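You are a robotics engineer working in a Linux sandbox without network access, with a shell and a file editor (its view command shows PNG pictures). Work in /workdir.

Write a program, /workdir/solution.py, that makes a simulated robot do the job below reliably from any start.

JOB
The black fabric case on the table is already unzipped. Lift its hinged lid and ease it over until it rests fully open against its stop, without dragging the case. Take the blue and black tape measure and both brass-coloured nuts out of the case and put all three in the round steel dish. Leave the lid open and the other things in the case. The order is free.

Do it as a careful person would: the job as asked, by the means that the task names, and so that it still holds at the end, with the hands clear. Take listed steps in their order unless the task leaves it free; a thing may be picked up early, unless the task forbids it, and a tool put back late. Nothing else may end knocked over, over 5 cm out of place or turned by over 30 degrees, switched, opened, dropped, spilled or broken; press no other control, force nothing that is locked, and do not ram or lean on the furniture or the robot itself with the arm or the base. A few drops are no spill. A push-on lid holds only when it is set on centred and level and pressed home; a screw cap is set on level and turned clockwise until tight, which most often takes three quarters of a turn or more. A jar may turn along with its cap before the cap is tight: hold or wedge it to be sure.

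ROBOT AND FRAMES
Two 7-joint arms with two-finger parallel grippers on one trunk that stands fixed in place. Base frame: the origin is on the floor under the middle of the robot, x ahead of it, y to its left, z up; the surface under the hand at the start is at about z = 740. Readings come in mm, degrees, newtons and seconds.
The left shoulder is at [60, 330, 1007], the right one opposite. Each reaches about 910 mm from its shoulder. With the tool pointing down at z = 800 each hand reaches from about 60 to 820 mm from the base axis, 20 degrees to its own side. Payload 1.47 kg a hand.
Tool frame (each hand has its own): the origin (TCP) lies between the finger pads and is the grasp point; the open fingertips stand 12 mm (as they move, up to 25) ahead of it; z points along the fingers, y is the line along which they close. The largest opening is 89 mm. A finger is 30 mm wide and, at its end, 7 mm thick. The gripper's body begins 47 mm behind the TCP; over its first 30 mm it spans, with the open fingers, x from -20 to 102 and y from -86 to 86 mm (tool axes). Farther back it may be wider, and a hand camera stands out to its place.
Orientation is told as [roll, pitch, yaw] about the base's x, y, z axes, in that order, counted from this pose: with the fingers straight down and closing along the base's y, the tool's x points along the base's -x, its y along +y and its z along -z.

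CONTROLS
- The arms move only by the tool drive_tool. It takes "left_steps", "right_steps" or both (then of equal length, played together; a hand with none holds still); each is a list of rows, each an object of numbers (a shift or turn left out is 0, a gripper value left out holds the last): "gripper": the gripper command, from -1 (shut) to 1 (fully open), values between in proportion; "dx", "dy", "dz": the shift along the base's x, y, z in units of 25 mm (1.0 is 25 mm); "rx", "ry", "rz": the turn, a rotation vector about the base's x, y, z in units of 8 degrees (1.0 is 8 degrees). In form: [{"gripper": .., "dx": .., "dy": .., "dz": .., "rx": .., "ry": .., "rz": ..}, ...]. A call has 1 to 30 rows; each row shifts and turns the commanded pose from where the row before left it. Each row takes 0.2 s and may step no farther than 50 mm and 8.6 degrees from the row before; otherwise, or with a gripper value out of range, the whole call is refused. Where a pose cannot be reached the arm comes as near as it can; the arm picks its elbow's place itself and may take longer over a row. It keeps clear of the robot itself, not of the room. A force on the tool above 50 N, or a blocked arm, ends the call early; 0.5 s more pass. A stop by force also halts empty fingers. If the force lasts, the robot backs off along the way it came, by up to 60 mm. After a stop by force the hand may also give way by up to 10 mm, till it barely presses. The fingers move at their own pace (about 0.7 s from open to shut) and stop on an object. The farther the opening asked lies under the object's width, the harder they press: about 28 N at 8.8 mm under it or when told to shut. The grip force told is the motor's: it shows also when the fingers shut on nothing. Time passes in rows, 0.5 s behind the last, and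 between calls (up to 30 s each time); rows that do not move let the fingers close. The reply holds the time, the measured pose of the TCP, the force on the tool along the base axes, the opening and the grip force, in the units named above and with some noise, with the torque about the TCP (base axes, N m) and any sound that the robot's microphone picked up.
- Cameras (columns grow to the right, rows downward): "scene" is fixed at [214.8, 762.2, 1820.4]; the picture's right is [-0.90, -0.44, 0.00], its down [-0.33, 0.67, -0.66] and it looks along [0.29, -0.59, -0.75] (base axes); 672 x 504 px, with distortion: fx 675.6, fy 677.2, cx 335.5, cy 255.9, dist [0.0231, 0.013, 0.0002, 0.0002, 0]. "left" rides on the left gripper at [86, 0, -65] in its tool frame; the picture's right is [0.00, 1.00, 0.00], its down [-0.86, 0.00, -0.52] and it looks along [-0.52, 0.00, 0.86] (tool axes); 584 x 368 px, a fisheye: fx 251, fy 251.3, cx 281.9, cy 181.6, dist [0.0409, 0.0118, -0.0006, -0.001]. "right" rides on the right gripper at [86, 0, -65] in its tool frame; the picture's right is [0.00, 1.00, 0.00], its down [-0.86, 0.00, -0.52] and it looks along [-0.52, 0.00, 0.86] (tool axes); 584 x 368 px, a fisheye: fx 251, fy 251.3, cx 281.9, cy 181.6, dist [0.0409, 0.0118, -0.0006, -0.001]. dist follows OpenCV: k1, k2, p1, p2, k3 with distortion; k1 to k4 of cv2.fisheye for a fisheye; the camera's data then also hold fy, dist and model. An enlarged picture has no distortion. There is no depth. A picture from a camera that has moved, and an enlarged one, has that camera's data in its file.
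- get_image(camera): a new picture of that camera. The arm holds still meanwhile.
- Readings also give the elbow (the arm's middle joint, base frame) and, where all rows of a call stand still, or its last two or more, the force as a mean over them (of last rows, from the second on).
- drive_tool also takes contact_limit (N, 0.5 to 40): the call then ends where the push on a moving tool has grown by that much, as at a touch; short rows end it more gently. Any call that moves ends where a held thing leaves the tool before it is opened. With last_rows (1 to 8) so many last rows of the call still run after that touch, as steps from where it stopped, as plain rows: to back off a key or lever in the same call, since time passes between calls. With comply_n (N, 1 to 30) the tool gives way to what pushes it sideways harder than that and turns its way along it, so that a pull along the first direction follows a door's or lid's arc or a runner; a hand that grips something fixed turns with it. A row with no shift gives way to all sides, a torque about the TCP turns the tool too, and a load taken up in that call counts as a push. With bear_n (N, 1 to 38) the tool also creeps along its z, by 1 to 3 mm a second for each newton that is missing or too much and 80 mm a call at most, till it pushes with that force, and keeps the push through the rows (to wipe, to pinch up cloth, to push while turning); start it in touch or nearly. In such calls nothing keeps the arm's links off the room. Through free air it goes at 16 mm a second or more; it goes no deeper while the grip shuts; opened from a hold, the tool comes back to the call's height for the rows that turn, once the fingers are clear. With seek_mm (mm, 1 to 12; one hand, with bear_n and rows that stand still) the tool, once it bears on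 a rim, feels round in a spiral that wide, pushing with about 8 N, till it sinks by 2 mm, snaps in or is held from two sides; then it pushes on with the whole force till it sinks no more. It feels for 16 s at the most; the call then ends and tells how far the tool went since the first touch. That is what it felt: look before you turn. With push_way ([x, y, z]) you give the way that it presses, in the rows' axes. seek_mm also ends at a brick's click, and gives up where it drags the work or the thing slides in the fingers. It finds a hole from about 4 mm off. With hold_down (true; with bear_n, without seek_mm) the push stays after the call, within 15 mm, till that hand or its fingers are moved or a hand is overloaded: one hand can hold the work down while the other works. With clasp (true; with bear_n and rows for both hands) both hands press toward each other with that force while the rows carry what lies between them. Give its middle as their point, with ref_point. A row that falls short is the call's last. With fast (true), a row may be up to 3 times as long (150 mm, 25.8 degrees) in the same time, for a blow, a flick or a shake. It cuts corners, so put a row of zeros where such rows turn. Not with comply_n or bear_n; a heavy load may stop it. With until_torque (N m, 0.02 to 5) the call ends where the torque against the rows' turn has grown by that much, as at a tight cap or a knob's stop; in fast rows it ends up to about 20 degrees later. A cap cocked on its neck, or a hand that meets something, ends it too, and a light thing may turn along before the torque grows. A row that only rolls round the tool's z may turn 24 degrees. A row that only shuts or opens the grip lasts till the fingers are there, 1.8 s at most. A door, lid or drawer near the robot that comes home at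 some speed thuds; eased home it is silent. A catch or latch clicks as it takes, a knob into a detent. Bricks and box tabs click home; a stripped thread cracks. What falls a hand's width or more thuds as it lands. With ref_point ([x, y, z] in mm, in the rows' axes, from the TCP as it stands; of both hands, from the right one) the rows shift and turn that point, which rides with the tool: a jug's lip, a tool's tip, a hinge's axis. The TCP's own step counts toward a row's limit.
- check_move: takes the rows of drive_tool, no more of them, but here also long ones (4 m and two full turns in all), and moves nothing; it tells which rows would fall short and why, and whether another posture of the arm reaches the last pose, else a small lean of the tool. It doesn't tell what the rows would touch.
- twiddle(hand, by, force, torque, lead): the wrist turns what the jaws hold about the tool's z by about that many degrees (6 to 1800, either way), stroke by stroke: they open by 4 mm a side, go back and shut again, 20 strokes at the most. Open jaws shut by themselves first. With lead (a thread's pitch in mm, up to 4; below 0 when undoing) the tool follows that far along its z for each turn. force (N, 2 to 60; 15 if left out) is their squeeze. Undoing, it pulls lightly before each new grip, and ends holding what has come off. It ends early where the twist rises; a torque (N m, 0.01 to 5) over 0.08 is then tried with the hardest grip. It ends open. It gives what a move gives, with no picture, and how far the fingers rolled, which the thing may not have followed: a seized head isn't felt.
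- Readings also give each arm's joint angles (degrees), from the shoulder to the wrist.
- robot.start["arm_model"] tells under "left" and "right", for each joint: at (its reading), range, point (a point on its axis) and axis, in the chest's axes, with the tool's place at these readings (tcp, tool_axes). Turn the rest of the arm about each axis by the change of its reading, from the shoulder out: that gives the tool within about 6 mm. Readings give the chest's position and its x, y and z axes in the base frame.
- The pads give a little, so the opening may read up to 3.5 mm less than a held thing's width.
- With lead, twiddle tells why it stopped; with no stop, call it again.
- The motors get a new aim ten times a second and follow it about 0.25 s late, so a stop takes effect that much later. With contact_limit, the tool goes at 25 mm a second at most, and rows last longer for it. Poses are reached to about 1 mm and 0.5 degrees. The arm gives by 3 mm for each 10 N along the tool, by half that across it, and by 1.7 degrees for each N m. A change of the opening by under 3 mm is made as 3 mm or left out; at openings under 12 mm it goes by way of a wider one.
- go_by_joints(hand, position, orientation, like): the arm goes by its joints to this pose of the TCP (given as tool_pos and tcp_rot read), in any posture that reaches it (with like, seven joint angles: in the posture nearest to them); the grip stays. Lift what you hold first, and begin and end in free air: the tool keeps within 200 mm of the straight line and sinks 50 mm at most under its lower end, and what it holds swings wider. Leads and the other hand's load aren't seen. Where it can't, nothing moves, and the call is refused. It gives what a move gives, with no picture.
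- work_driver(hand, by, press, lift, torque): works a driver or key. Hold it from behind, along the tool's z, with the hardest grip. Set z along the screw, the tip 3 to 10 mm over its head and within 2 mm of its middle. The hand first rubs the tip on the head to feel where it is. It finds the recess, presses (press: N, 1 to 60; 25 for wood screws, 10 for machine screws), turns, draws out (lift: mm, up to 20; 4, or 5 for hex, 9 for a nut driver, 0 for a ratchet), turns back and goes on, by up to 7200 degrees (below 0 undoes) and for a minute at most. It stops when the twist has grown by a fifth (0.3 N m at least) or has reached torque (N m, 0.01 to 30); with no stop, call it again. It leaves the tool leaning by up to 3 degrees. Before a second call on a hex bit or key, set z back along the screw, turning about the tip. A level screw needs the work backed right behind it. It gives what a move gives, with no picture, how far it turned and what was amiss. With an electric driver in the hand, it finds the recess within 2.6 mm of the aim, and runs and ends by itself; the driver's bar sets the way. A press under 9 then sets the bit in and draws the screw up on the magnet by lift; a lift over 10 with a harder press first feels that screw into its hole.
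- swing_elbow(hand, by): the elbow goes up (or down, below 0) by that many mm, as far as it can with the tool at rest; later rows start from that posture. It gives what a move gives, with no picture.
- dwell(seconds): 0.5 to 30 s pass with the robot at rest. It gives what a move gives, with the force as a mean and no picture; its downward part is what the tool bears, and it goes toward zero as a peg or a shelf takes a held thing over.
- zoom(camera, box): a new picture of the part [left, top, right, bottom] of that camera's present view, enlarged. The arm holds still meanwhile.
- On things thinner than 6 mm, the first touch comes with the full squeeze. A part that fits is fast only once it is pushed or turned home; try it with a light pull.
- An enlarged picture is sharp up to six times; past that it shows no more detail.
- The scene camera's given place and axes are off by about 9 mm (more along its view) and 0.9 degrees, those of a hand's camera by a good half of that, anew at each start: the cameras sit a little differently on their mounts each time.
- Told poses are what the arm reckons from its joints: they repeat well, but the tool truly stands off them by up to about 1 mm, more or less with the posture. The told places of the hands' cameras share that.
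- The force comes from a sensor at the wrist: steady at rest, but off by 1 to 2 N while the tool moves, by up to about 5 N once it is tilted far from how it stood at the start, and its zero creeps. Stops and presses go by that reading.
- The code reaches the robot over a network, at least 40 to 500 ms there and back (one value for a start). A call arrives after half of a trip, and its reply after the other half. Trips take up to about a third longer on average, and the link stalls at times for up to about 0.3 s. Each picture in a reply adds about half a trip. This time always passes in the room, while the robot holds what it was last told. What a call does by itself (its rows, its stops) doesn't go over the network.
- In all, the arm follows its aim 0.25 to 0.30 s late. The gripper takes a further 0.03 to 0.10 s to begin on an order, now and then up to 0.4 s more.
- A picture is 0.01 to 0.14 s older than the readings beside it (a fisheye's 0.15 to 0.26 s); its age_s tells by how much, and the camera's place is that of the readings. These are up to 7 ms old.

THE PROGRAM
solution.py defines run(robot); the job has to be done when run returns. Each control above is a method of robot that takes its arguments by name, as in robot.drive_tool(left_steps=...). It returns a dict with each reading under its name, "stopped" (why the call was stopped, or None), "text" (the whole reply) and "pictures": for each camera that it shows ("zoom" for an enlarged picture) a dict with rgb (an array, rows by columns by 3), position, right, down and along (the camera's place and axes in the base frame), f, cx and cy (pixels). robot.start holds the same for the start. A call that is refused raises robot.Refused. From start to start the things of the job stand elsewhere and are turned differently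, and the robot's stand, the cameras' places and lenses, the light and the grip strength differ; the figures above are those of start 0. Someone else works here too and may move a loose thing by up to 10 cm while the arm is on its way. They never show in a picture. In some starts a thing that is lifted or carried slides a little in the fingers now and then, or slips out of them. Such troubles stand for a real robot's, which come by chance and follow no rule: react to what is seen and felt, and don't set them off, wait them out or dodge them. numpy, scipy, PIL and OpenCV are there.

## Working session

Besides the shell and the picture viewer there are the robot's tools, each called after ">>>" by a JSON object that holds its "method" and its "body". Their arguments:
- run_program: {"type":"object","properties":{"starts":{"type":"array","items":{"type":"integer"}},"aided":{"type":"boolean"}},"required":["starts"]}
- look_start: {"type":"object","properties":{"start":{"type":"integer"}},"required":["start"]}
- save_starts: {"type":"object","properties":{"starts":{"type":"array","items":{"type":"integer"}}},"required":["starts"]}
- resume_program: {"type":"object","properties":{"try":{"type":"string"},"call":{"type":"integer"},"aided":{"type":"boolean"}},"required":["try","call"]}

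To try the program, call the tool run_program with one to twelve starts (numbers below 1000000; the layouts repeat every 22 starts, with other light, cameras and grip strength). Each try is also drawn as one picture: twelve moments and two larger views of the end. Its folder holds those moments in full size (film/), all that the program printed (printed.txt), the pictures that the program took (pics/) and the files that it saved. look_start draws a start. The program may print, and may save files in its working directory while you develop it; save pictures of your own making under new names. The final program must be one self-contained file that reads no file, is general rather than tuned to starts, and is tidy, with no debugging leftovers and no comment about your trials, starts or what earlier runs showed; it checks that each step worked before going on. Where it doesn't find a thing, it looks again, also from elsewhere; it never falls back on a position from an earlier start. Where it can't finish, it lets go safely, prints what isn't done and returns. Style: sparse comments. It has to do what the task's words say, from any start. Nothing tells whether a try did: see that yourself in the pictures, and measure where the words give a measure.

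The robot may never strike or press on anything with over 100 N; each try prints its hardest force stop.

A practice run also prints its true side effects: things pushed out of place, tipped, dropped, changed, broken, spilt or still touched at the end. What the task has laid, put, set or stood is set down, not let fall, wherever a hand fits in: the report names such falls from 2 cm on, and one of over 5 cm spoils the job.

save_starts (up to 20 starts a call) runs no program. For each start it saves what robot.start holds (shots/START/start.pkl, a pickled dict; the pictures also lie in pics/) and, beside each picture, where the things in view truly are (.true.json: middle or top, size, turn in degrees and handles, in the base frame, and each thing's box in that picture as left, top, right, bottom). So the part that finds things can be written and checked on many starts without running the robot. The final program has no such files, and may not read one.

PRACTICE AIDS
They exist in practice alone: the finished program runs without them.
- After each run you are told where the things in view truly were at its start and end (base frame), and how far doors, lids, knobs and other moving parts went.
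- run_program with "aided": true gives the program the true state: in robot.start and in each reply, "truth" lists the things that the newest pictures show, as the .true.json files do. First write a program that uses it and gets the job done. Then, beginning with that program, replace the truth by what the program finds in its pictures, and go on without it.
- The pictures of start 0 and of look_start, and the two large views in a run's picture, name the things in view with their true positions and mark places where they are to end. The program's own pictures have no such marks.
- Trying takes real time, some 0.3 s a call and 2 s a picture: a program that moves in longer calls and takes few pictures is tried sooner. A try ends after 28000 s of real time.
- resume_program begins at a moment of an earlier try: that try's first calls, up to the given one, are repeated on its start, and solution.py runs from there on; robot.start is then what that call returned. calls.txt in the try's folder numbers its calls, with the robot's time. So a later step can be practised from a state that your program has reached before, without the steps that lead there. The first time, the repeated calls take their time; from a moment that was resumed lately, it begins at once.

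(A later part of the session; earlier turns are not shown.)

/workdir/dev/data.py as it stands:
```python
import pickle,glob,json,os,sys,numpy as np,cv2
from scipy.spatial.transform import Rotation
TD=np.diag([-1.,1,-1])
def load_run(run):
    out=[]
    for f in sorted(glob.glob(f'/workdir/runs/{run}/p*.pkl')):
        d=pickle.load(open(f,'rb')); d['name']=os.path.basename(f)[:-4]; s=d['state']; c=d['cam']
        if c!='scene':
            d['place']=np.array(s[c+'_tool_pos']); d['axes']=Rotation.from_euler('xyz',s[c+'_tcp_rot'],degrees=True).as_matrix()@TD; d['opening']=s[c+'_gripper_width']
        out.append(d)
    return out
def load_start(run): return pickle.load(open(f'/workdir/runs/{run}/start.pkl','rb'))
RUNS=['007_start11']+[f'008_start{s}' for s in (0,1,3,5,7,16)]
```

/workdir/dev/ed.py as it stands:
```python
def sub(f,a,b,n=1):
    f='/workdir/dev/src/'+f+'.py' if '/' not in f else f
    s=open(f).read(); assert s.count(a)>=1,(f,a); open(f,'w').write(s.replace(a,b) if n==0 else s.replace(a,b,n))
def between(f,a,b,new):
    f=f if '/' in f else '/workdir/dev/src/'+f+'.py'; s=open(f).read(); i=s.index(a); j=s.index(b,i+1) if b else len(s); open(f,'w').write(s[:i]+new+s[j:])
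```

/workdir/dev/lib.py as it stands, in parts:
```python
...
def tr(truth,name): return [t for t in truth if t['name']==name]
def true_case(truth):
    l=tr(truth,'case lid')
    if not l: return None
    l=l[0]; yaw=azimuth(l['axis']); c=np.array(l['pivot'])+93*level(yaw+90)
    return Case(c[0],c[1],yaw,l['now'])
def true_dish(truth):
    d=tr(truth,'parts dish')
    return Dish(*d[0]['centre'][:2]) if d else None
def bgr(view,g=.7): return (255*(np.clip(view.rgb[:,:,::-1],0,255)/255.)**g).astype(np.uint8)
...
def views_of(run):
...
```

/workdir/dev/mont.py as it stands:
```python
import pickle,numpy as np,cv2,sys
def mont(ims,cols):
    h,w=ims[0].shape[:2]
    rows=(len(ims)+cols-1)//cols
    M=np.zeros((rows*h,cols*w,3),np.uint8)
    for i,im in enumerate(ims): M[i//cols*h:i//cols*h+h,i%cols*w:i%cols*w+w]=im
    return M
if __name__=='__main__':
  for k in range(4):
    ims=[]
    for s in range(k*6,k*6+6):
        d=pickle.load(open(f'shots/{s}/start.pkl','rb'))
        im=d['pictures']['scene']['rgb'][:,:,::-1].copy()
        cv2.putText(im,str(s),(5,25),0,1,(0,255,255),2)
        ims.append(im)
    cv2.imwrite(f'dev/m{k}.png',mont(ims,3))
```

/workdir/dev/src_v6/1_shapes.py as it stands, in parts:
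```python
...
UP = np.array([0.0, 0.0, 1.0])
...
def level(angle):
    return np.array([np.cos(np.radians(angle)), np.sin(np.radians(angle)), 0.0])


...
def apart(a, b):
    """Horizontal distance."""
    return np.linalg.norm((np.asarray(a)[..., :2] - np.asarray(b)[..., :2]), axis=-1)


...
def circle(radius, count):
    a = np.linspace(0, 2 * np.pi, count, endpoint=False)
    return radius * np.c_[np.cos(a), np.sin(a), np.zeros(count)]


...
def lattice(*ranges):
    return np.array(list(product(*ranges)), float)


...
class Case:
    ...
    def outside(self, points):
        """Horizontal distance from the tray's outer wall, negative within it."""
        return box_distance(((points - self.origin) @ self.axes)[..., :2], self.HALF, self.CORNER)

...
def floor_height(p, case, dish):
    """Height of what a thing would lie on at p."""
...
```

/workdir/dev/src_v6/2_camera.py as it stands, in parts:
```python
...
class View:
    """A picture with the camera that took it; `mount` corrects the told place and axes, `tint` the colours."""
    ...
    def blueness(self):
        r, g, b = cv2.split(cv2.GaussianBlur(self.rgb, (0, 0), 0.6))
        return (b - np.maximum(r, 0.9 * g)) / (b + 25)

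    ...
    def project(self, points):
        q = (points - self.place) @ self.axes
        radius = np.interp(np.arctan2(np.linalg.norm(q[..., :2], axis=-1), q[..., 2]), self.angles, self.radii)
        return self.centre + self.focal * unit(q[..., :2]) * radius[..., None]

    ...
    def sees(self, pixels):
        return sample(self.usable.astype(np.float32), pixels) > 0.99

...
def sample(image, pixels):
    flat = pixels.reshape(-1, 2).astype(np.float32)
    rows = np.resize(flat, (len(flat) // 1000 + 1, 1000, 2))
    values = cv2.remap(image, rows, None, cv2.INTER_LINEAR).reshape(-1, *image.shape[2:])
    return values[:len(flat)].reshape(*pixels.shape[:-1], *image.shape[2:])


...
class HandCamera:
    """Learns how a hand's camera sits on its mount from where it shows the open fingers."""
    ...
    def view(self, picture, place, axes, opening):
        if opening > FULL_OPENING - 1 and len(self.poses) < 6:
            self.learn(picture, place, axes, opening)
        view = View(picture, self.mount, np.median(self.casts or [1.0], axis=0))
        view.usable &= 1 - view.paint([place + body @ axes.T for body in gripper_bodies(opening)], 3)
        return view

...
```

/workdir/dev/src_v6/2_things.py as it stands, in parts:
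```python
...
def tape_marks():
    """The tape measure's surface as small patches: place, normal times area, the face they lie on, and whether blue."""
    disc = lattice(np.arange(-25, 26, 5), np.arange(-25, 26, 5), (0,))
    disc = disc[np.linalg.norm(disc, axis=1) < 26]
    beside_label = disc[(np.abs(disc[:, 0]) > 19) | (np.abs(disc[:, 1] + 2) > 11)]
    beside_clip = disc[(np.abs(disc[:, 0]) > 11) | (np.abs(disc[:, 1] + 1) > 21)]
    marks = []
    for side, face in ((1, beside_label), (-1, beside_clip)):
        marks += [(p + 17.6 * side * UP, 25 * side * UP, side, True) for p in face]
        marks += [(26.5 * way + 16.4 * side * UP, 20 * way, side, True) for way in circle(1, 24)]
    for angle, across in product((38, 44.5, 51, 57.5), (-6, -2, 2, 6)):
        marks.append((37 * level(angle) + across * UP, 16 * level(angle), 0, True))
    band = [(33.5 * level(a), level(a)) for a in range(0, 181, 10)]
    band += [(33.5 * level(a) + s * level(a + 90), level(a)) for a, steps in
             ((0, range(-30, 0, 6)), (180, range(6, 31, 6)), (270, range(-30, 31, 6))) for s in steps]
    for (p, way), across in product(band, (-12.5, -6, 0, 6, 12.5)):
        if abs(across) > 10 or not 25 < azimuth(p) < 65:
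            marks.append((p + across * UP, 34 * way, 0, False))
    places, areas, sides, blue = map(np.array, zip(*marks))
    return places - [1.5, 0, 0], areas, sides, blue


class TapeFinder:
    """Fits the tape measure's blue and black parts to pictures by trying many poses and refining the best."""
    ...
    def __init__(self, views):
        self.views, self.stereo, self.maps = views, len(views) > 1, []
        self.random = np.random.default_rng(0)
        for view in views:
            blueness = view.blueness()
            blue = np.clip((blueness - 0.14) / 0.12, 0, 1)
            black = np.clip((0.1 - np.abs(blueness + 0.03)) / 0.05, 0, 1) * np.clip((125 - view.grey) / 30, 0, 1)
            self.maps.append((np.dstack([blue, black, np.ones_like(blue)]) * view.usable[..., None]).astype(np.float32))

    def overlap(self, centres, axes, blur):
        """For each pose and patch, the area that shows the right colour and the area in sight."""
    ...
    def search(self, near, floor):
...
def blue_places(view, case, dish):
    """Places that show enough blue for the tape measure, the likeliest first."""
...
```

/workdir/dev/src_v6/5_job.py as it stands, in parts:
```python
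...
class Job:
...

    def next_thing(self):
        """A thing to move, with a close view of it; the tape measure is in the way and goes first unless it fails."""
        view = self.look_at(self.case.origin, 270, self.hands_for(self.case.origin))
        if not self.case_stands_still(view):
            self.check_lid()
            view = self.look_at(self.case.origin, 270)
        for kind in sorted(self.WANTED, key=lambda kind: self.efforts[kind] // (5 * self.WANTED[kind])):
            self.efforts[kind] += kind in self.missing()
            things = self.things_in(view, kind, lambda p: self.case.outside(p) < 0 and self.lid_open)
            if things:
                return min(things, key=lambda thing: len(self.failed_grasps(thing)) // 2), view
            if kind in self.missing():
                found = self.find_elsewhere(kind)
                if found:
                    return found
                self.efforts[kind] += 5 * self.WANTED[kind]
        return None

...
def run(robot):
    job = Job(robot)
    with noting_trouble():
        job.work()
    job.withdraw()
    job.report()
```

View /workdir/dev/v.png

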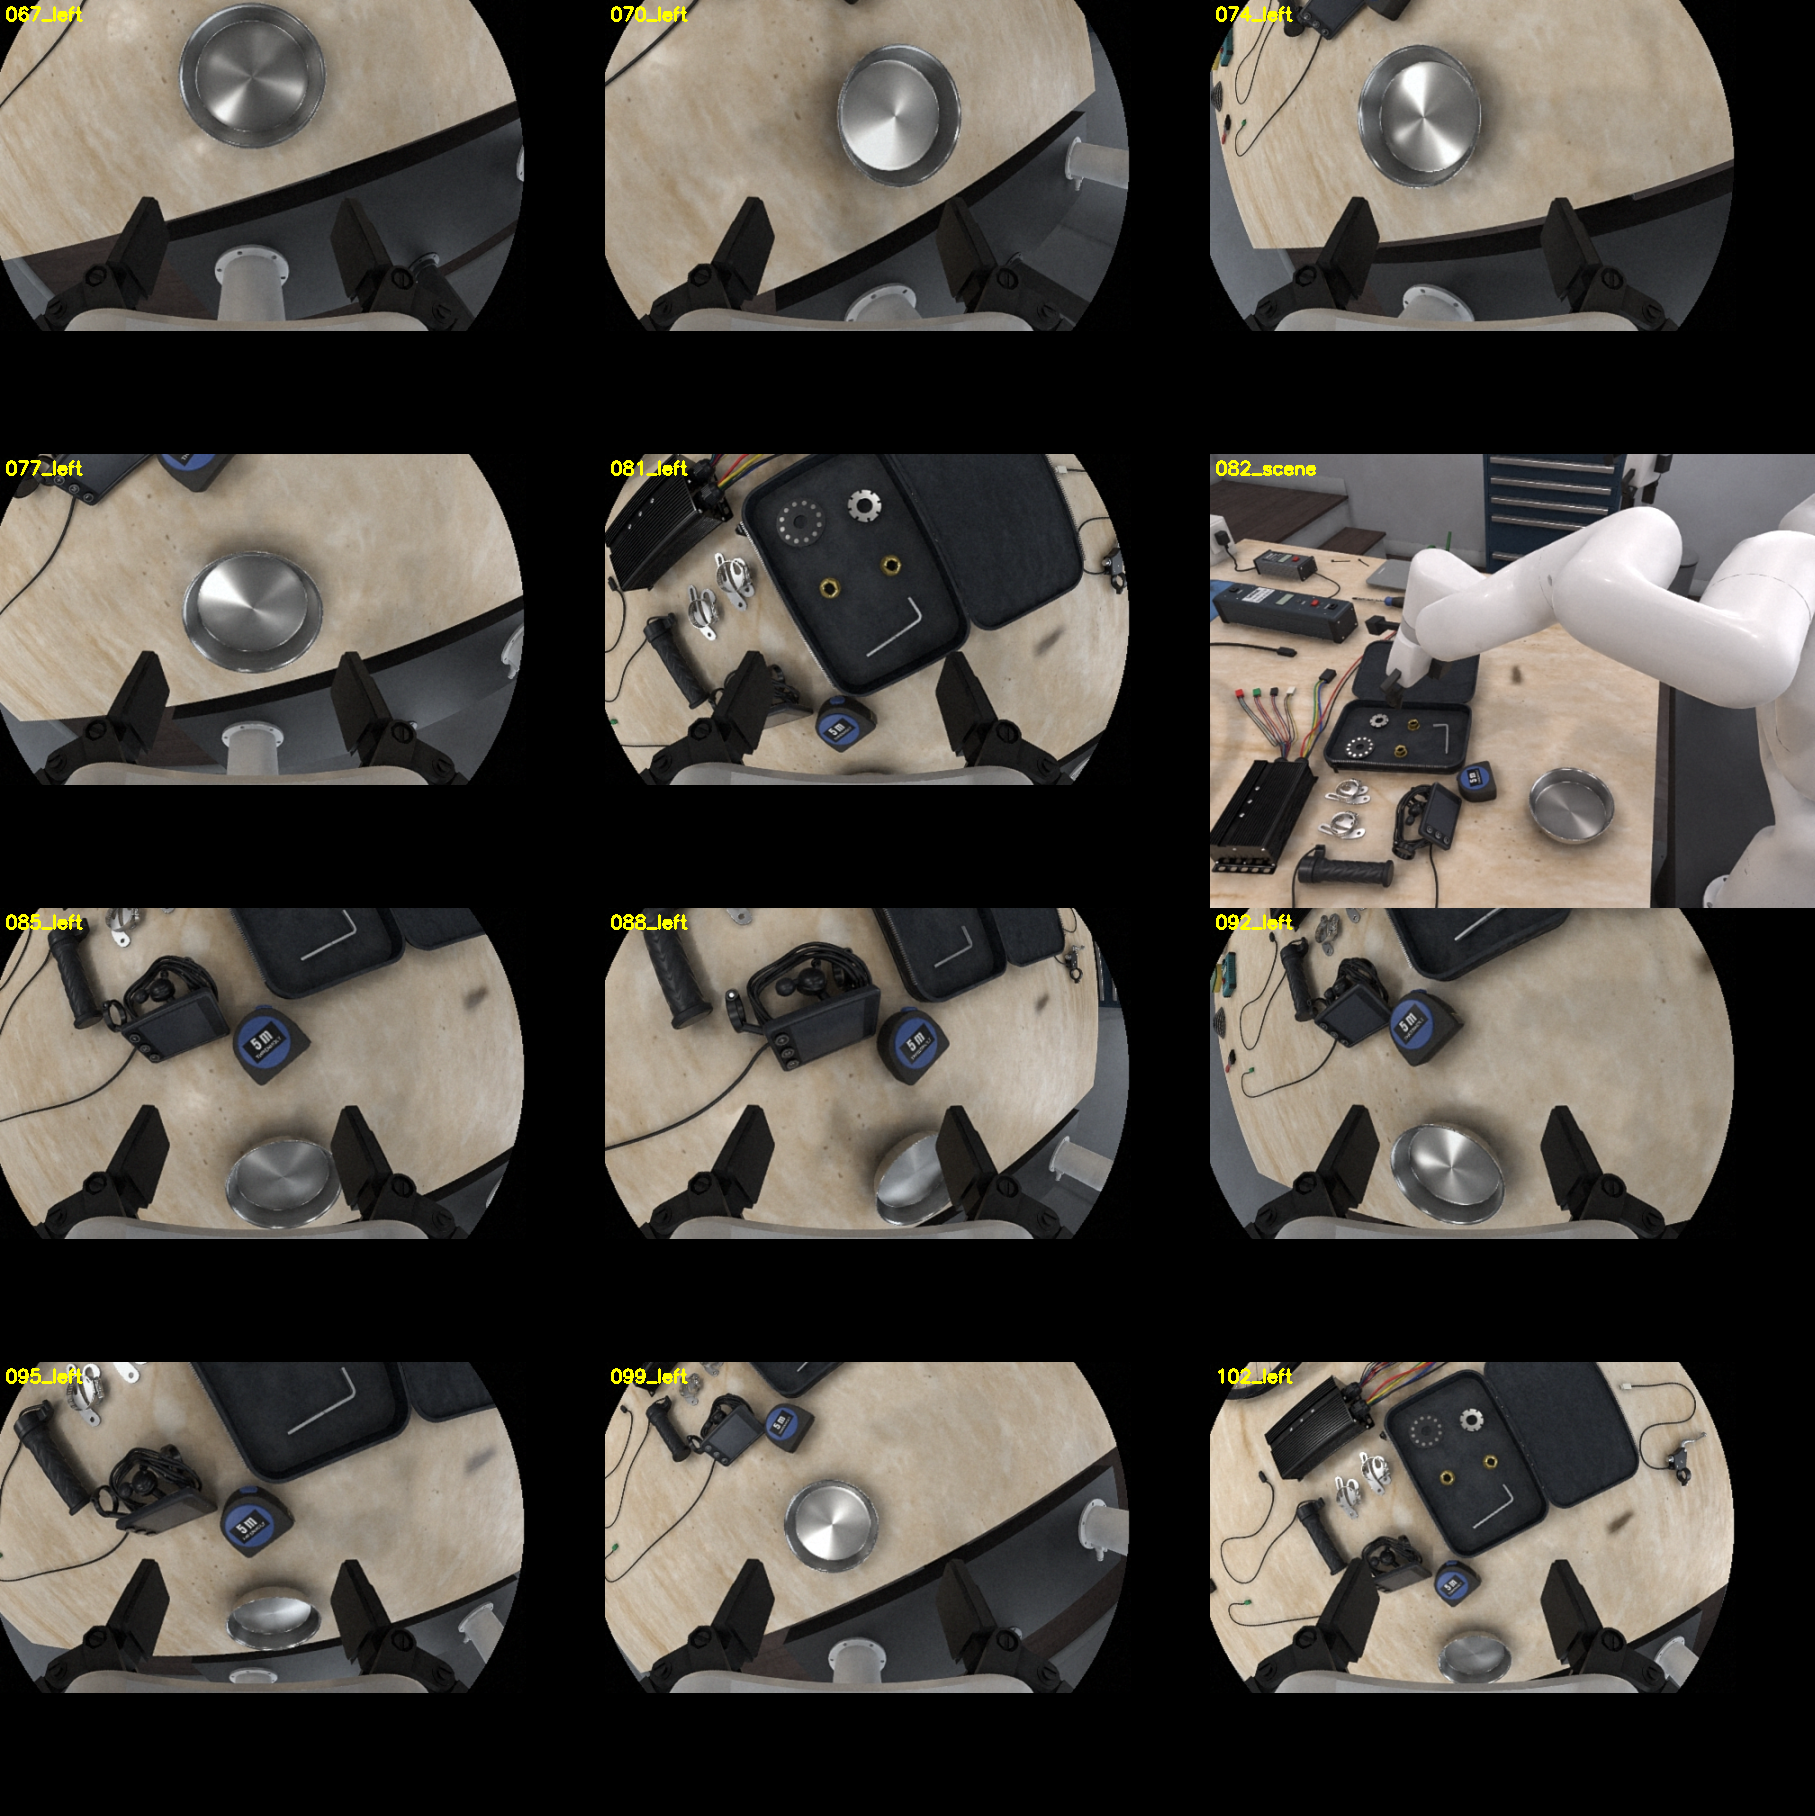

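```bash
cd /workdir/dev; cat lib.py | head -60; cat t_tape3.py; cat t_two.py
```

```text
import glob
from data import *
from mont import mont
for f in sorted(glob.glob('/workdir/dev/src/[12]*.py')): exec(compile(open(f).read(),f,'exec'))
def tr(truth,name): return [t for t in truth if t['name']==name]
def true_case(truth):
    l=tr(truth,'case lid')
    if not l: return None
    l=l[0]; yaw=azimuth(l['axis']); c=np.array(l['pivot'])+93*level(yaw+90)
    return Case(c[0],c[1],yaw,l['now'])
def true_dish(truth):
    d=tr(truth,'parts dish')
    return Dish(*d[0]['centre'][:2]) if d else None
def bgr(view,g=.7): return (255*(np.clip(view.rgb[:,:,::-1],0,255)/255.)**g).astype(np.uint8)
def draw(view,bodies,s=2,col=(0,255,0),im=None):
    if im is None: im=cv2.resize(bgr(view),None,fx=s,fy=s,interpolation=cv2.INTER_CUBIC)
    w,n=view.outline(bodies); px=(view.project(w@np.vstack(bodies))+.5)*s-.5
    for p,q in zip(px,n):
        cv2.circle(im,tuple(np.round(p).astype(int).tolist()),1,col,-1)
    return im
def views_of(run):
    st=load_start(run); cams={c:HandCamera() for c in('left','right')}
    for c in cams:
        cams[c].view(st['pictures'][c],np.array(st[c+'_tool_pos']),Rotation.from_euler('xyz',st[c+'_tcp_rot'],degrees=True).as_matrix()@TD,st[c+'_gripper_width'])
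    P=load_run(run)
    for p in P:
        c=p['cam']
        if c=='scene': p['view']=View(p['pic']); continue
        p['view']=cams[c].view(p['pic'],p['place'],p['axes'],p['opening']); p['mount']=cams[c].mount
    return P
def start_views(st):
    cams={c:HandCamera() for c in('left','right')}
    V={c:cams[c].view(st['pictures'][c],np.array(st[c+'_tool_pos']),Rotation.from_euler('xyz',st[c+'_tcp_rot'],degrees=True).as_matrix()@TD,st[c+'_gripper_width']) for c in cams}
    V['scene']=View(st['pictures']['scene']); return V,cams
def shot(n):
    st=pickle.load(open(f'/workdir/shots/{n}/start.pkl','rb')); T=[]
    for f in sorted(glob.glob(f'/workdir/shots/{n}/pics/*.true.json')):
        j=json.load(open(f)); T+=j if isinstance(j,list) else j['things']
    return st,T
def gt_views(run):
    import pickle
    M=pickle.load(open('/workdir/dev/mounts2.pkl','rb')); P=load_run(run)
    for p in P:
        v=p['view']=View(p['pic'],M[run,p['cam']]); v.usable&=1-v.paint([p['place']+b@p['axes'].T for b in gripper_bodies(p['opening'])],3)
    return P
def tape_err(f,t):
    n=level(t['yaw']-90); return (f.centre-t['centre']).round(1), round(float(np.degrees(np.arccos(min(1,abs(f.axes[:,2]@n))))),1), np.round(f.axes[2],1)
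from lib import *
import sys,time,multiprocessing as mp
cv2.setNumThreads(1)
def one(run):
    P=views_of(run); out=[]; case=dish=None; done=set()
    for p in P:
        case=true_case(p['truth']) or case; dish=true_dish(p['truth']) or dish
        t=tr(p['truth'],'tape measure')
        if not t or p['cam']=='scene' or not case or not dish: continue
        t=t[0]; c=np.array(t['centre']); v=p['view']
        if t['foot_top_z'][0]>765 or np.linalg.norm(v.place-c)>330 or not v.sees(v.project(c[None]))[0] or case.angle<160: continue
        if not any(k in p['tag'] for k in ('find_in','take_stock','elsewhere','aim','two_sides','get_around')): continue
        key=(p['tag'],*np.round(c/5),*np.round(v.place/30))
        natural=t['tilt']<3
        if natural: key=(p['tag'],case.outside(c)<0)
        if key in done or apart(v.place,c)>190: continue
        done.add(key)
        f,m=TapeFinder([v]).search(c+[5,-5,0],floor_height(c,case,dish))
        out.append((run,p['name'],t['tilt'],round(float(apart(f.centre,c)),1),round(f.centre[2]-c[2],1),round(float(m),2),f.axes[2].round(1).tolist()))
    return out
runs=[os.path.basename(r) for r in sorted(glob.glob('/workdir/runs/0[12]*')) if os.path.exists(r+'/start.pkl')]
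runs=[r for r in runs if 'FAULT tape' in open(f'/workdir/runs/{r}/printed.txt').read() or r.startswith('019')]
with mp.Pool() as p: R=sum(p.map(one,runs),[])
pickle.dump(R,open(sys.argv[1],'wb'))
for name,sel in (('upright',lambda t:t<3),('flat',lambda t:85<t<95),('other',lambda t:not(t<3 or 85<t<95))):
    A=np.array([r[3:6] for r in R if sel(r[2])]); ok=A[:,2]>0.6
    print(name,len(A),'accepted',ok.sum(),'err pct',np.percentile(A[ok,0],[50,90,100]).round(1),'dz',np.percentile(np.abs(A[ok,1]),[50,90,100]).round(1))
print(sorted(set(r[2] for r in R)))
from lib import *
import sys
def err(f,t): return (f.centre-t['centre']).round(1).tolist(), 'foot/top',np.round([f.bottom,f.points()[:,2].max()]).tolist(), t['foot_top_z'], 'tilt',round(float(np.degrees(np.arccos(f.axes[2,1])))),t['tilt']
for run,pairs in (('011_start18',[(11,12),(13,14),(17,18)]),('011_start10',[(11,12)]),('011_start21',[(11,12)]),('011_start20',[(11,12),(7,8)]),('011_start17',[(11,12)])):
    P={int(p['name'].split('/')[-1][1:].split('_')[0]) if 'name' in p else i+1:p for i,p in enumerate(views_of(run))}
    for a,b in pairs:
        A,B=P[a],P[b]; t=tr(A['truth'],'tape measure')[0]; case=true_case(A['truth'])
        near=blue_places(A['view'],case,None)[0]; fl=floor_height(near,case,None)
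        f,m=TapeFinder([A['view']]).search(near,fl); print(run,a,A['tag'],B['tag'],'\n  one',err(f,t),round(m,2))
        f,m=TapeFinder([A['view'],B['view']]).search(near,fl); print('  two',err(f,t),round(m,2))
```

```bash
cd /workdir/dev; cat > t_1001.py <<'P'
import json,sys,types,glob,numpy as np,cv2
from PIL import Image
def load(d,name):
    s='\n\n\n'.join(open(f'{d}/{n}.py').read() for n in ('1_shapes','2_camera','2_find','2_things','3_hand','4_plan','5_job'))
    m=types.ModuleType(name); sys.modules[name]=m; exec(compile(s,name,'exec'),m.__dict__); return m
m=load(sys.argv[1] if len(sys.argv)>1 else 'src','b')
np.set_printoptions(suppress=True,precision=2)
D='../runs/030_start1001/pics/'
def pic(n):
    p=json.load(open(D+n+'.json')); p={k:(np.array(v) if isinstance(v,list) else v) for k,v in p.items()}; p['rgb']=np.array(Image.open(D+n+'.png').convert('RGB')); return p
def pose(p):
    r,d,a=p['right'],p['down'],p['along']
    cam=np.c_[r,d,a]; T=np.array([[0,1,0],[-0.857,0,-0.515],[-0.515,0,0.857]]).T
    axes=cam@T.T; return p['position']-axes@m.CAMERA_ON_TOOL, axes
cam=m.HandCamera()
for n in ('000_left','006_left','010_left','040_left','044_left'):
    p=pic(n); cam.view(p,*pose(p),88.9)
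print('mount',cam.mount,'casts',np.array(cam.casts))
V={}
for n in ('085_left','088_left','092_left','095_left','099_left'):
    p=pic(n); V[n]=v=cam.view(p,*pose(p),88.9)
    F=m.TapeFinder([v]); t,match=F.search(np.array([530,215,756.]),740.)
    shown,area=F.overlap(t.centre[None],t.axes[None],0.7)
    print(n,t.centre,t.axes[:,2],round(match,2),[round(float(shown[0,p].sum()/area[0,p].sum()),2) for p in (F.BLUE,~F.BLUE)])
    px=v.project(t.centre+F.PLACES@t.axes.T); ok=(area[0]>3)&~F.BLUE
    print('   black rgb',np.median(m.sample(v.rgb,px[ok]),axis=0),'blueness',np.percentile(m.sample(v.blueness(),px[ok]),[10,25,50,75,90]))
for a,b in (('085_left','088_left'),('085_left','092_left')):
    F=m.TapeFinder([V[a],V[b]]); t,match=F.search(np.array([530,215,756.]),740.)
    shown,area=F.overlap(t.centre[None],t.axes[None],0.7)
    print(a,b,t.centre,t.axes[:,2],round(match,2),[round(float(shown[0,p].sum()/area[0,p].sum()),2) for p in (F.BLUE,~F.BLUE)])
P
python3 t_1001.py
```

```text
mount [ 2.33  5.63  0.37 -0.03  0.01 -0.07] casts [[1.   1.   0.99]
 [1.   1.   0.99]
 [0.99 1.   1.  ]
 [1.   1.   1.  ]
 [0.99 1.   1.  ]]
085_left [535.72 215.42 756.  ] [0. 0. 1.] 0.0 [0.94, nan]/workdir/dev/t_1001.py:24: RuntimeWarning: invalid value encountered in scalar divide
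  print(n,t.centre,t.axes[:,2],round(match,2),[round(float(shown[0,p].sum()/area[0,p].sum()),2) for p in (F.BLUE,~F.BLUE)])
numpy/_core/fromnumeric.py:3860: RuntimeWarning: Mean of empty slice.
  return _methods._mean(a, axis=axis, dtype=dtype,
numpy/_core/_methods.py:136: RuntimeWarning: invalid value encountered in divide
  ret = um.true_divide(
Traceback (most recent call last):
  File "/workdir/dev/t_1001.py", line 26, in <module>
    print('   black rgb',np.median(m.sample(v.rgb,px[ok]),axis=0),'blueness',np.percentile(m.sample(v.blueness(),px[ok]),[10,25,50,75,90]))
                                                                             ~~~~~~~~~~~~~^^^^^^^^^^^^^^^^^^^^^^^^^^^^^^^^^^^^^^^^^^^^^^^^
IndexError: index -1 is out of bounds for axis 0 with size 0
```

```bash
cd /workdir/dev; python3 - <<'P'
s=open('t_1001.py').read()
s=s.replace("    print('   black rgb'","    if ok.any(): print('   black area',area[0,~F.BLUE].sum().round(),'rgb'")
open('t_1001.py','w').write(s)
P
python3 t_1001.py 2>/dev/null; python3 - <<'P'
import cv2,numpy as np
D='/workdir/runs/030_start1001/pics/'
ims=[]
for n,(x,y) in (('085_left',(300,152)),('088_left',(342,152)),('092_left',(238,132)),('095_left',(285,176))):
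    im=cv2.imread(D+n+'.png')[y-55:y+55,x-55:x+55]; im=(255*(im/255.)**.7).astype(np.uint8); ims.append(cv2.resize(im,None,fx=3.5,fy=3.5,interpolation=cv2.INTER_CUBIC))
cv2.imwrite('/workdir/dev/v.png',np.hstack(ims))
P
```

```text
mount [ 2.33  5.63  0.37 -0.03  0.01 -0.07] casts [[1.   1.   0.99]
 [1.   1.   0.99]
 [0.99 1.   1.  ]
 [1.   1.   1.  ]
 [0.99 1.   1.  ]]
085_left [535.72 215.42 756.  ] [0. 0. 1.] 0.0 [0.94, nan]
088_left [535.23 215.69 756.37] [-0.    0.01  1.  ] 0.36 [0.93, 0.36]
   black area 822.0 rgb [30.22 27.54 23.89] blueness [-0.2  -0.16 -0.13 -0.09 -0.05]
092_left [532.03 216.79 756.  ] [0. 0. 1.] 0.74 [0.92, 0.74]
   black area 808.0 rgb [43.35 41.24 39.37] blueness [-0.13 -0.1  -0.08 -0.05 -0.03]
095_left [536.05 215.52 756.  ] [0. 0. 1.] 0.61 [0.91, 0.61]
   black area 588.0 rgb [33.99 30.74 28.39] blueness [-0.13 -0.12 -0.07 -0.04 -0.03]
099_left [533.99 216.72 756.  ] [0. 0. 1.] 0.78 [0.91, 0.78]
   black area 447.0 rgb [47.52 45.23 41.43] blueness [-0.13 -0.09 -0.07 -0.04 -0.03]
085_left 088_left [535.61 215.47 756.61] [-0.01  0.01  1.  ] 0.38 [0.92, 0.39]
085_left 092_left [532.26 216.68 757.03] [-0.02 -0.02  1.  ] 0.74 [0.92, 0.74]
```

View /workdir/dev/v.png

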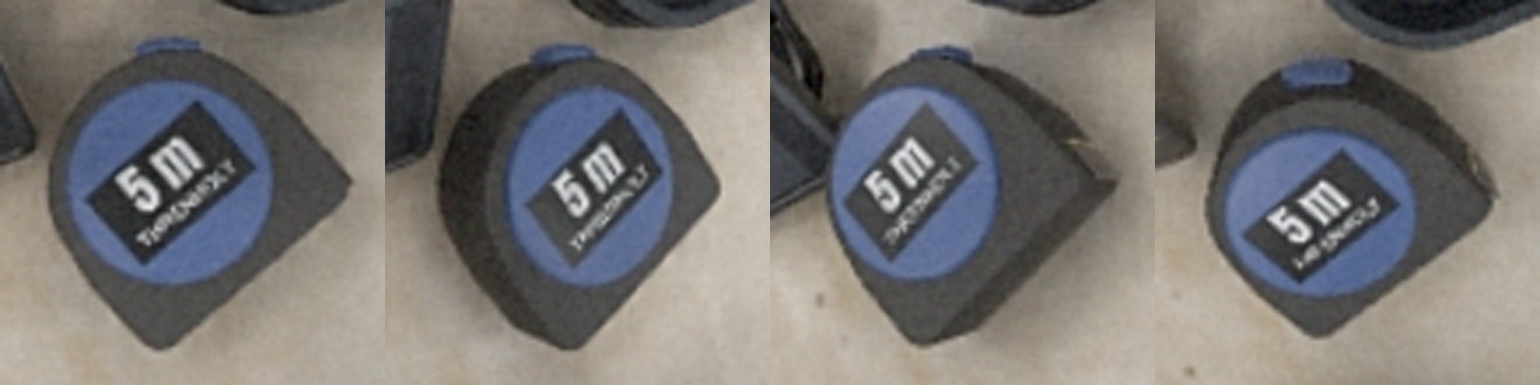

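```bash
cd /workdir/dev; cat > t_tape4.py <<'P'
import sys,glob
from data import *
SRC=sys.argv[1]
exec(open('lib.py').read().replace("/workdir/dev/src/","/workdir/dev/"+SRC+"/"))
import time,multiprocessing as mp
cv2.setNumThreads(1)
def one(run):
    try: P=views_of(run)
    except Exception as e: return [],[]
    out=[]; false=[]; case=dish=None; done=set()
    for p in P:
        case=true_case(p['truth']) or case; dish=true_dish(p['truth']) or dish
        t=tr(p['truth'],'tape measure'); v=p['view']
        if p['cam']=='scene' or not case or not dish or case.angle<160: continue
        if 'elsewhere' in p['tag'] and len(false)<6:
            for pl in blue_places(v,case,dish)[:3]:
                if (not t or apart(pl,t[0]['centre'])>120) and np.linalg.norm(pl-v.place)<450:
                    f,m=TapeFinder([v]).search(pl,floor_height(pl,case,dish)); false.append((run,p['name'],pl.round().tolist(),round(float(m),2)))
        if not t: continue
        t=t[0]; c=np.array(t['centre'])
        if t['foot_top_z'][0]>765 or np.linalg.norm(v.place-c)>330 or not v.sees(v.project(c[None]))[0]: continue
        if not any(k in p['tag'] for k in ('find_in','next_thing','take_stock','elsewhere','aim','two_sides','get_around')): continue
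        key=(p['tag'],*np.round(c/5),*np.round(v.place/30))
        where='case' if case.outside(c)<0 else 'dish' if apart(c,dish.origin)<75 else 'table'
        if t['tilt']<3: key=(p['tag'],where)
        if key in done or apart(v.place,c)>190: continue
        done.add(key)
        f,m=TapeFinder([v]).search(c+[5,-5,0],floor_height(c,case,dish))
        n=np.degrees(np.arccos(min(1,abs(f.axes[:,2]@level(t['yaw']-90))))) if t['tilt']<3 else 0.
        out.append((run,p['name'],t['tilt'],round(float(apart(f.centre,c)),1),round(f.centre[2]-c[2],1),round(float(m),2),round(float(n),1),where,f.axes[2].round(1).tolist()))
    return out,false
runs=[os.path.basename(r) for r in sorted(glob.glob('/workdir/runs/0[12]*')) if os.path.exists(r+'/start.pkl')]
runs=[r for r in runs if 'tape' in open(f'/workdir/runs/{r}/printed.txt').read() or r[:3] in('019','029')]
with mp.Pool() as p: RR=p.map(one,runs)
R=sum((r[0] for r in RR),[]); F=sum((r[1] for r in RR),[])
pickle.dump((R,F),open(sys.argv[2],'wb'))
for name,sel in (('upright',lambda t:t<3),('flat',lambda t:85<t<95),('other',lambda t:not(t<3 or 85<t<95))):
  for where in ('case','dish','table'):
    A=np.array([r[3:7] for r in R if sel(r[2]) and r[7]==where])
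    if not len(A): continue
    ok=A[:,2]>0.6
    print(name,where,len(A),'accepted',ok.sum(),'match',np.percentile(A[:,2],[0,10,50]).round(2),*(('err',np.percentile(A[ok,0],[50,90,100]).round(1),'dz',np.percentile(np.abs(A[ok,1]),[50,90,100]).round(1),'yaw',np.percentile(A[ok,3],[50,90,100]).round(1)) if ok.any() else ()))
print('false',len(F),sorted(f[3] for f in F)[::-1][:12])
P
nproc; time OMP_NUM_THREADS=1 OPENBLAS_NUM_THREADS=1 python3 t_tape4.py src_v6 old.pkl
```

```text
2
upright case 148 accepted 148 match [0.76 0.81 0.92] err [1.8 2.9 4.4] dz [1.2 1.9 3. ] yaw [1.5 3.7 4.6]
upright dish 58 accepted 58 match [0.77 0.85 0.93] err [1.3 3.1 6.5] dz [0.  0.6 3.1] yaw [0.6 2.2 6.5]
upright table 20 accepted 17 match [0.   0.42 0.77] err [2.  4.3 4.7] dz [0.8 2.8 3. ] yaw [1.3 8.2 8.3]
flat case 19 accepted 12 match [0.   0.   0.83] err [ 4.2  7.1 12.6] dz [0.2 4.9 5. ] yaw [0. 0. 0.]
flat dish 58 accepted 39 match [0.   0.   0.88] err [ 3.4  5.1 34.4] dz [ 0.5  0.5 19.5] yaw [0. 0. 0.]
flat table 11 accepted 2 match [0.   0.   0.12] err [0.6 0.7 0.7] dz [0. 0. 0.] yaw [0. 0. 0.]
other case 29 accepted 28 match [0.   0.77 0.88] err [ 7.4 17.  24.8] dz [ 7.8 19.  21.5] yaw [0. 0. 0.]
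other dish 5 accepted 3 match [0.48 0.5  0.62] err [2.2 3.2 3.4] dz [0.  1.2 1.5] yaw [0. 0. 0.]
other table 61 accepted 26 match [0.03 0.2  0.55] err [ 3.3 13.2 27.3] dz [ 2.6  4.2 18. ] yaw [0. 0. 0.]
false 45 [0.88, 0.83, 0.61, 0.61, 0.61, 0.6, 0.6, 0.57, 0.55, 0.5, 0.46, 0.46]
real	1m22.201s
user	2m29.573s
sys	0m5.439s
```

```bash
cd /workdir/dev; python3 - <<'P'
from ed import *
sub('2_things','''    marks = []
    for side, face in ((1, beside_label), (-1, beside_clip)):
''','''    margin = np.vstack([circle(30, 24), lattice((-29, 29), (-29, -22), (0,)), lattice((-22, 22), (-29,), (0,))])
    marks = []
    for side, face in ((1, beside_label), (-1, beside_clip)):
        marks += [(p + 15.5 * side * UP, 34 * side * UP, side, False) for p in margin]
''')
sub('2_things','''            black = np.clip((0.1 - np.abs(blueness + 0.03)) / 0.05, 0, 1) * np.clip((125 - view.grey) / 30, 0, 1)
''','''            warmest = np.interp(view.grey, (45, 85), (0.28, 0.13))
            neutral = np.clip(np.minimum(0.07 - blueness, blueness + warmest) / 0.05, 0, 1)
            black = neutral * np.clip((125 - view.grey) / 30, 0, 1)
''')
P
python3 t_1001.py 2>/dev/null | grep -v black; OMP_NUM_THREADS=1 OPENBLAS_NUM_THREADS=1 python3 t_tape4.py src new.pkl; python3 - <<'P'
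import pickle
for f in ('old','new'):
    R,F=pickle.load(open(f'/workdir/dev/{f}.pkl','rb'))
    print(f); [print('  ',x) for x in sorted(F,key=lambda x:-x[3])[:9]]
P
```

```text
mount [ 2.33  5.63  0.37 -0.03  0.01 -0.07] casts [[1.   1.   0.99]
 [1.   1.   0.99]
 [0.99 1.   1.  ]
 [1.   1.   1.  ]
 [0.99 1.   1.  ]]
085_left [535.58 215.3  756.  ] [0. 0. 1.] 0.91 [0.93, 0.91]
088_left [534.55 215.03 757.31] [0.02 0.03 1.  ] 0.92 [0.89, 0.95]
092_left [532.12 216.71 756.  ] [0. 0. 1.] 0.77 [0.92, 0.77]
095_left [535.18 214.97 757.1 ] [0.02 0.03 1.  ] 0.89 [0.88, 0.89]
099_left [536.98 214.85 756.  ] [0. 0. 1.] 0.82 [0.9, 0.82]
085_left 088_left [532.45 217.27 756.46] [-0.    0.01  1.  ] 0.81 [0.9, 0.81]
085_left 092_left [535.39 214.85 756.8 ] [0.01 0.01 1.  ] 0.91 [0.91, 0.92]
upright case 148 accepted 148 match [0.78 0.81 0.89] err [1.7 2.9 4.4] dz [1.2 2.  3.7] yaw [1.2 3.6 5. ]
upright dish 58 accepted 58 match [0.7  0.85 0.93] err [1.2 2.7 6.2] dz [0.  0.9 3.9] yaw [0.6 2.3 3.7]
upright table 20 accepted 17 match [0.   0.47 0.78] err [1.9 4.2 4.9] dz [1.5 2.2 3.1] yaw [1.6 6.3 7.3]
flat case 19 accepted 13 match [0.   0.04 0.85] err [ 3.8  9.5 38.4] dz [ 0.8  4.8 19.5] yaw [0. 0. 0.]
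flat dish 58 accepted 52 match [0.   0.6  0.92] err [ 3.2  4.3 34.9] dz [ 0.5  0.6 19.6] yaw [0. 0. 0.]
flat table 11 accepted 11 match [0.78 0.78 0.87] err [0.8 1.1 3.4] dz [0.  0.4 1.3] yaw [0. 0. 0.]
other case 29 accepted 28 match [0.59 0.7  0.81] err [ 6.  15.1 21. ] dz [ 8.4 18.8 19.3] yaw [0. 0. 0.]
other dish 5 accepted 2 match [0.48 0.5  0.59] err [1.2 1.5 1.6] dz [0. 0. 0.] yaw [0. 0. 0.]
other table 61 accepted 33 match [0.   0.3  0.62] err [ 4.3 13.3 20.6] dz [ 2.5 11.8 18. ] yaw [0. 0. 0.]
false 45 [0.9, 0.86, 0.61, 0.61, 0.6, 0.57, 0.56, 0.55, 0.52, 0.46, 0.45, 0.45]
old
   ('020_start70', 'p36_find_elsewhere', [391.0, -107.0, 794.0], 0.88)
   ('020_start70', 'p44_find_elsewhere', [390.0, -95.0, 794.0], 0.83)
   ('011_start20', 'p103_find_elsewhere', [902.0, -395.0, 780.0], 0.61)
   ('020_start64', 'p110_find_elsewhere', [977.0, -388.0, 780.0], 0.61)
   ('020_start64', 'p110_find_elsewhere', [902.0, -391.0, 780.0], 0.61)
   ('011_start20', 'p108_find_elsewhere', [902.0, -395.0, 780.0], 0.6)
   ('020_start64', 'p101_find_elsewhere', [902.0, -392.0, 780.0], 0.6)
   ('011_start20', 'p113_find_elsewhere', [902.0, -394.0, 780.0], 0.57)
   ('011_start18', 'p101_find_elsewhere', [900.0, -353.0, 780.0], 0.55)
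new
   ('020_start70', 'p36_find_elsewhere', [391.0, -107.0, 794.0], 0.9)
   ('020_start70', 'p44_find_elsewhere', [390.0, -95.0, 794.0], 0.86)
   ('011_start20', 'p108_find_elsewhere', [978.0, -392.0, 780.0], 0.61)
   ('020_start64', 'p110_find_elsewhere', [902.0, -391.0, 780.0], 0.61)
   ('020_start64', 'p101_find_elsewhere', [902.0, -392.0, 780.0], 0.6)
   ('011_start20', 'p103_find_elsewhere', [902.0, -395.0, 780.0], 0.57)
   ('011_start20', 'p108_find_elsewhere', [902.0, -395.0, 780.0], 0.56)
   ('011_start20', 'p113_find_elsewhere', [902.0, -394.0, 780.0], 0.55)
   ('011_start18', 'p100_find_elsewhere', [900.0, -342.0, 780.0], 0.52)
```

```bash
cd /workdir/dev; cat > t_look.py <<'P'
from lib import *
R,F=pickle.load(open('new.pkl','rb'))
sel=[r for r in R if (85<r[2]<95 or r[2]<3) and (r[5]<=0.6 or r[3]>12)]
ims=[]
def crop(run,name,c,txt):
    p=[p for p in load_run(run) if p['name']==name][0]; v=View(p['pic'])
    if c is None: c=np.array(tr(p['truth'],'tape measure')[0]['centre'])
    x,y=np.round(v.project(np.array(c)[None])[0]).astype(int); r=int(np.clip(251*75/np.linalg.norm(v.place-c),50,140))
    im=cv2.copyMakeBorder(bgr(v),200,200,200,200,0)[y+200-r:y+200+r,x+200-r:x+200+r]; im=cv2.resize(im,(230,230))
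    cv2.putText(im,f'{run[:3]}/{run[9:]} {name[:16]}',(3,14),0,.45,(0,255,255),1); cv2.putText(im,txt,(3,30),0,.45,(0,255,0),1); ims.append(im)
for r in sel: crop(r[0],r[1],None,f'm{r[5]} e{r[3]} t{r[2]}')
for f in sorted(F,key=lambda x:-x[3])[:5]: crop(f[0],f[1],f[2],f'FALSE m{f[3]}')
cv2.imwrite('v.png',mont(ims,6)); print(len(ims))
P
python3 t_look.py
```

```text
22
```

View /workdir/dev/v.png

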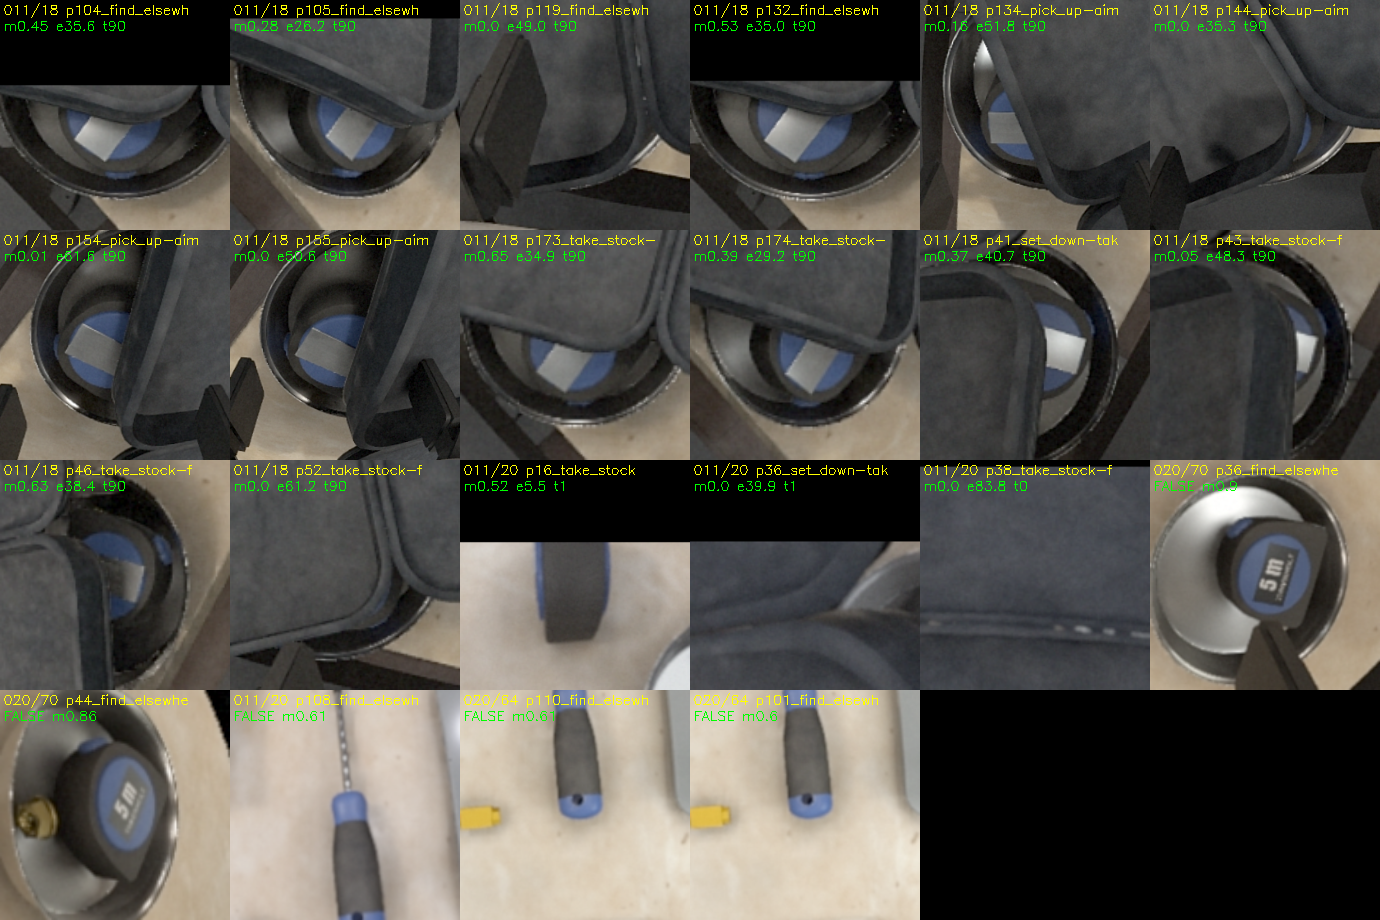

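```bash
cd /workdir/dev; cat > t_tape5.py <<'P'
import sys,glob
from data import *
SRC=sys.argv[1]
exec(open('lib.py').read().replace("/workdir/dev/src/","/workdir/dev/"+SRC+"/"))
import multiprocessing as mp
cv2.setNumThreads(1)
num=lambda p:int(p['name'][1:].split('_')[0])
def one(run):
    P=sorted(views_of(run),key=num); out=[]; case=dish=None; done=set(); nf=0
    for a,b in zip(P,P[1:]):
        case=true_case(a['truth']) or case; dish=true_dish(a['truth']) or dish
        if 'scene' in (a['cam'],b['cam']) or not case or not dish or case.angle<160: continue
        A,B=a['view'],b['view']; t=tr(a['truth'],'tape measure')
        if np.linalg.norm(A.place-B.place)<60: continue
        if 'elsewhere' in a['tag'] and 'elsewhere' in b['tag'] and nf<8:
            for pl in blue_places(A,case,dish)[:2]:
                if pl[0]>850 and max(np.linalg.norm(pl-v.place) for v in (A,B))<400 and B.sees(B.project(pl[None]))[0]:
                    f0,m0=TapeFinder([A]).search(pl,740.)
                    f,m=TapeFinder([A,B]).search(f0.centre,740.); nf+=1; out.append(('false',run,a['name'],round(float(m0),2),round(float(m),2)))
        if t and 'two_sides' in b['tag'] and t[0]['foot_top_z'][0]<770:
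            c=np.array(t[0]['centre']); key=tuple(np.round(c/6))
            if key in done or not all(v.sees(v.project(c[None]))[0] and np.linalg.norm(v.place-c)<300 for v in (A,B)): continue
            done.add(key)
            f,m=TapeFinder([A,B]).search(c+[5,-5,0],floor_height(c,case,dish))
            out.append(('true',run,a['name'],t[0]['tilt'],round(float(m),2),round(float(apart(f.centre,c)),1),round(f.centre[2]-c[2],1)))
    return out
runs=[os.path.basename(r) for r in sorted(glob.glob('/workdir/runs/0[12]*')) if os.path.exists(r+'/start.pkl')]
runs=[r for r in runs if 'tape' in open(f'/workdir/runs/{r}/printed.txt').read() and r not in('011_start18',)]
with mp.Pool() as p: R=sum(p.map(one,runs),[])
T=[r for r in R if r[0]=='true']; F=[r for r in R if r[0]=='false']
print(len(T),'true matches',sorted(r[4] for r in T)); print('err',np.percentile([r[5] for r in T],[50,90,100]),np.percentile([abs(r[6]) for r in T],[50,90,100]))
print([r[1:] for r in T if r[4]<0.7]); print('false',sorted((r[4],r[3]) for r in F)[::-1][:12])
P
export OMP_NUM_THREADS=1 OPENBLAS_NUM_THREADS=1; python3 t_tape5.py src_v6; python3 t_tape5.py src
```

```text
16 true matches [0.36, 0.58, 0.74, 0.76, 0.77, 0.8, 0.82, 0.84, 0.85, 0.87, 0.87, 0.89, 0.89, 0.9, 0.92, 0.93]
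err [1.5  3.05 4.8 ] [1.  2.1 2.5]
[('020_start64', 'p95_find_elsewhere', 103, 0.36, 4.8, np.float64(1.4)), ('021_start64', 'p14_next_thing-find_elsewhere', 103, 0.58, 1.3, np.float64(2.1))]
false [(0.54, 0.34), (0.54, 0.3), (0.38, 0.57), (0.38, 0.46), (0.36, 0.59), (0.36, 0.58), (0.36, 0.45), (0.35, 0.61), (0.35, 0.58), (0.35, 0.47), (0.34, 0.58), (0.34, 0.58)]
16 true matches [0.51, 0.59, 0.73, 0.76, 0.77, 0.79, 0.85, 0.86, 0.88, 0.88, 0.89, 0.9, 0.91, 0.92, 0.93, 0.94]
err [1.3 2.  3.7] [1.  2.1 3.2]
[('020_start64', 'p95_find_elsewhere', 103, 0.51, 2.0, np.float64(3.2)), ('021_start64', 'p14_next_thing-find_elsewhere', 103, 0.59, 0.9, np.float64(1.4))]
false [(0.55, 0.0), (0.55, 0.0), (0.45, 0.55), (0.41, 0.58), (0.4, 0.45), (0.33, 0.6), (0.33, 0.6), (0.33, 0.46), (0.32, 0.45), (0.32, 0.44), (0.31, 0.6), (0.31, 0.52)]
```

```bash
cd /workdir/dev; cat > t_back.py <<'P'
from lib import *
num=lambda p:int(p['name'][1:].split('_')[0])
ims=[]
for run,n in (('020_start64',95),('021_start64',14)):
    P={num(p):p for p in views_of(run)}; A,B=P[n],P[n+1]; t=tr(A['truth'],'tape measure')[0]; c=np.array(t['centre'])
    F=TapeFinder([A['view'],B['view']]); f,m=F.search(c,740.)
    shown,area=F.overlap(f.centre[None],f.axes[None],0.7)
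    print(run,t['centre'],t['foot_top_z'],f.centre.round(1),f.axes.round(2).tolist(),[(round(float(shown[0,p].sum()/area[0,p].sum()),2),round(area[0,p].sum())) for p in (F.BLUE,~F.BLUE)])
    for k,v in enumerate((A['view'],B['view'])):
        x,y=np.round(v.project(c[None])[0]).astype(int); s=3.5
        for src in (bgr(v),(255*F.maps[k][...,[0,1,1]]).astype(np.uint8)):
            im=cv2.resize(cv2.copyMakeBorder(src,60,60,60,60,0)[y+5:y+115,x+5:x+115],None,fx=s,fy=s,interpolation=cv2.INTER_CUBIC)
            if src.shape==F.maps[k].shape and len(ims)%2:
                a=TapeFinder([v]).overlap(f.centre[None],f.axes[None],0.7)[1][0]
                for q,b,w in zip(v.project(f.centre+F.PLACES@f.axes.T),F.BLUE,a):
                    if w>3: cv2.circle(im,tuple(np.round((q-[x-55,y-55]+.5)*s).astype(int).tolist()),2,(255,255,255) if b else (0,0,255),-1)
            ims.append(im)
cv2.imwrite('v.png',mont(ims,4))
P
python3 t_back.py
```

```text
020_start64 [381.0, 42.0, 774.0] [731.0, 817.0] [381.1  41.7 776.4] [[-0.01, 0.96, -0.28], [-0.02, -0.28, -0.96], [-1.0, -0.0, 0.02]] [(0.48, 579), (0.9, 3781)]
021_start64 [396.0, 29.0, 774.0] [731.0, 817.0] [396.9  28.9 775.4] [[-0.24, 0.94, 0.26], [-0.06, 0.26, -0.97], [-0.97, -0.24, -0.01]] [(0.53, 854), (0.85, 4197)]
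```

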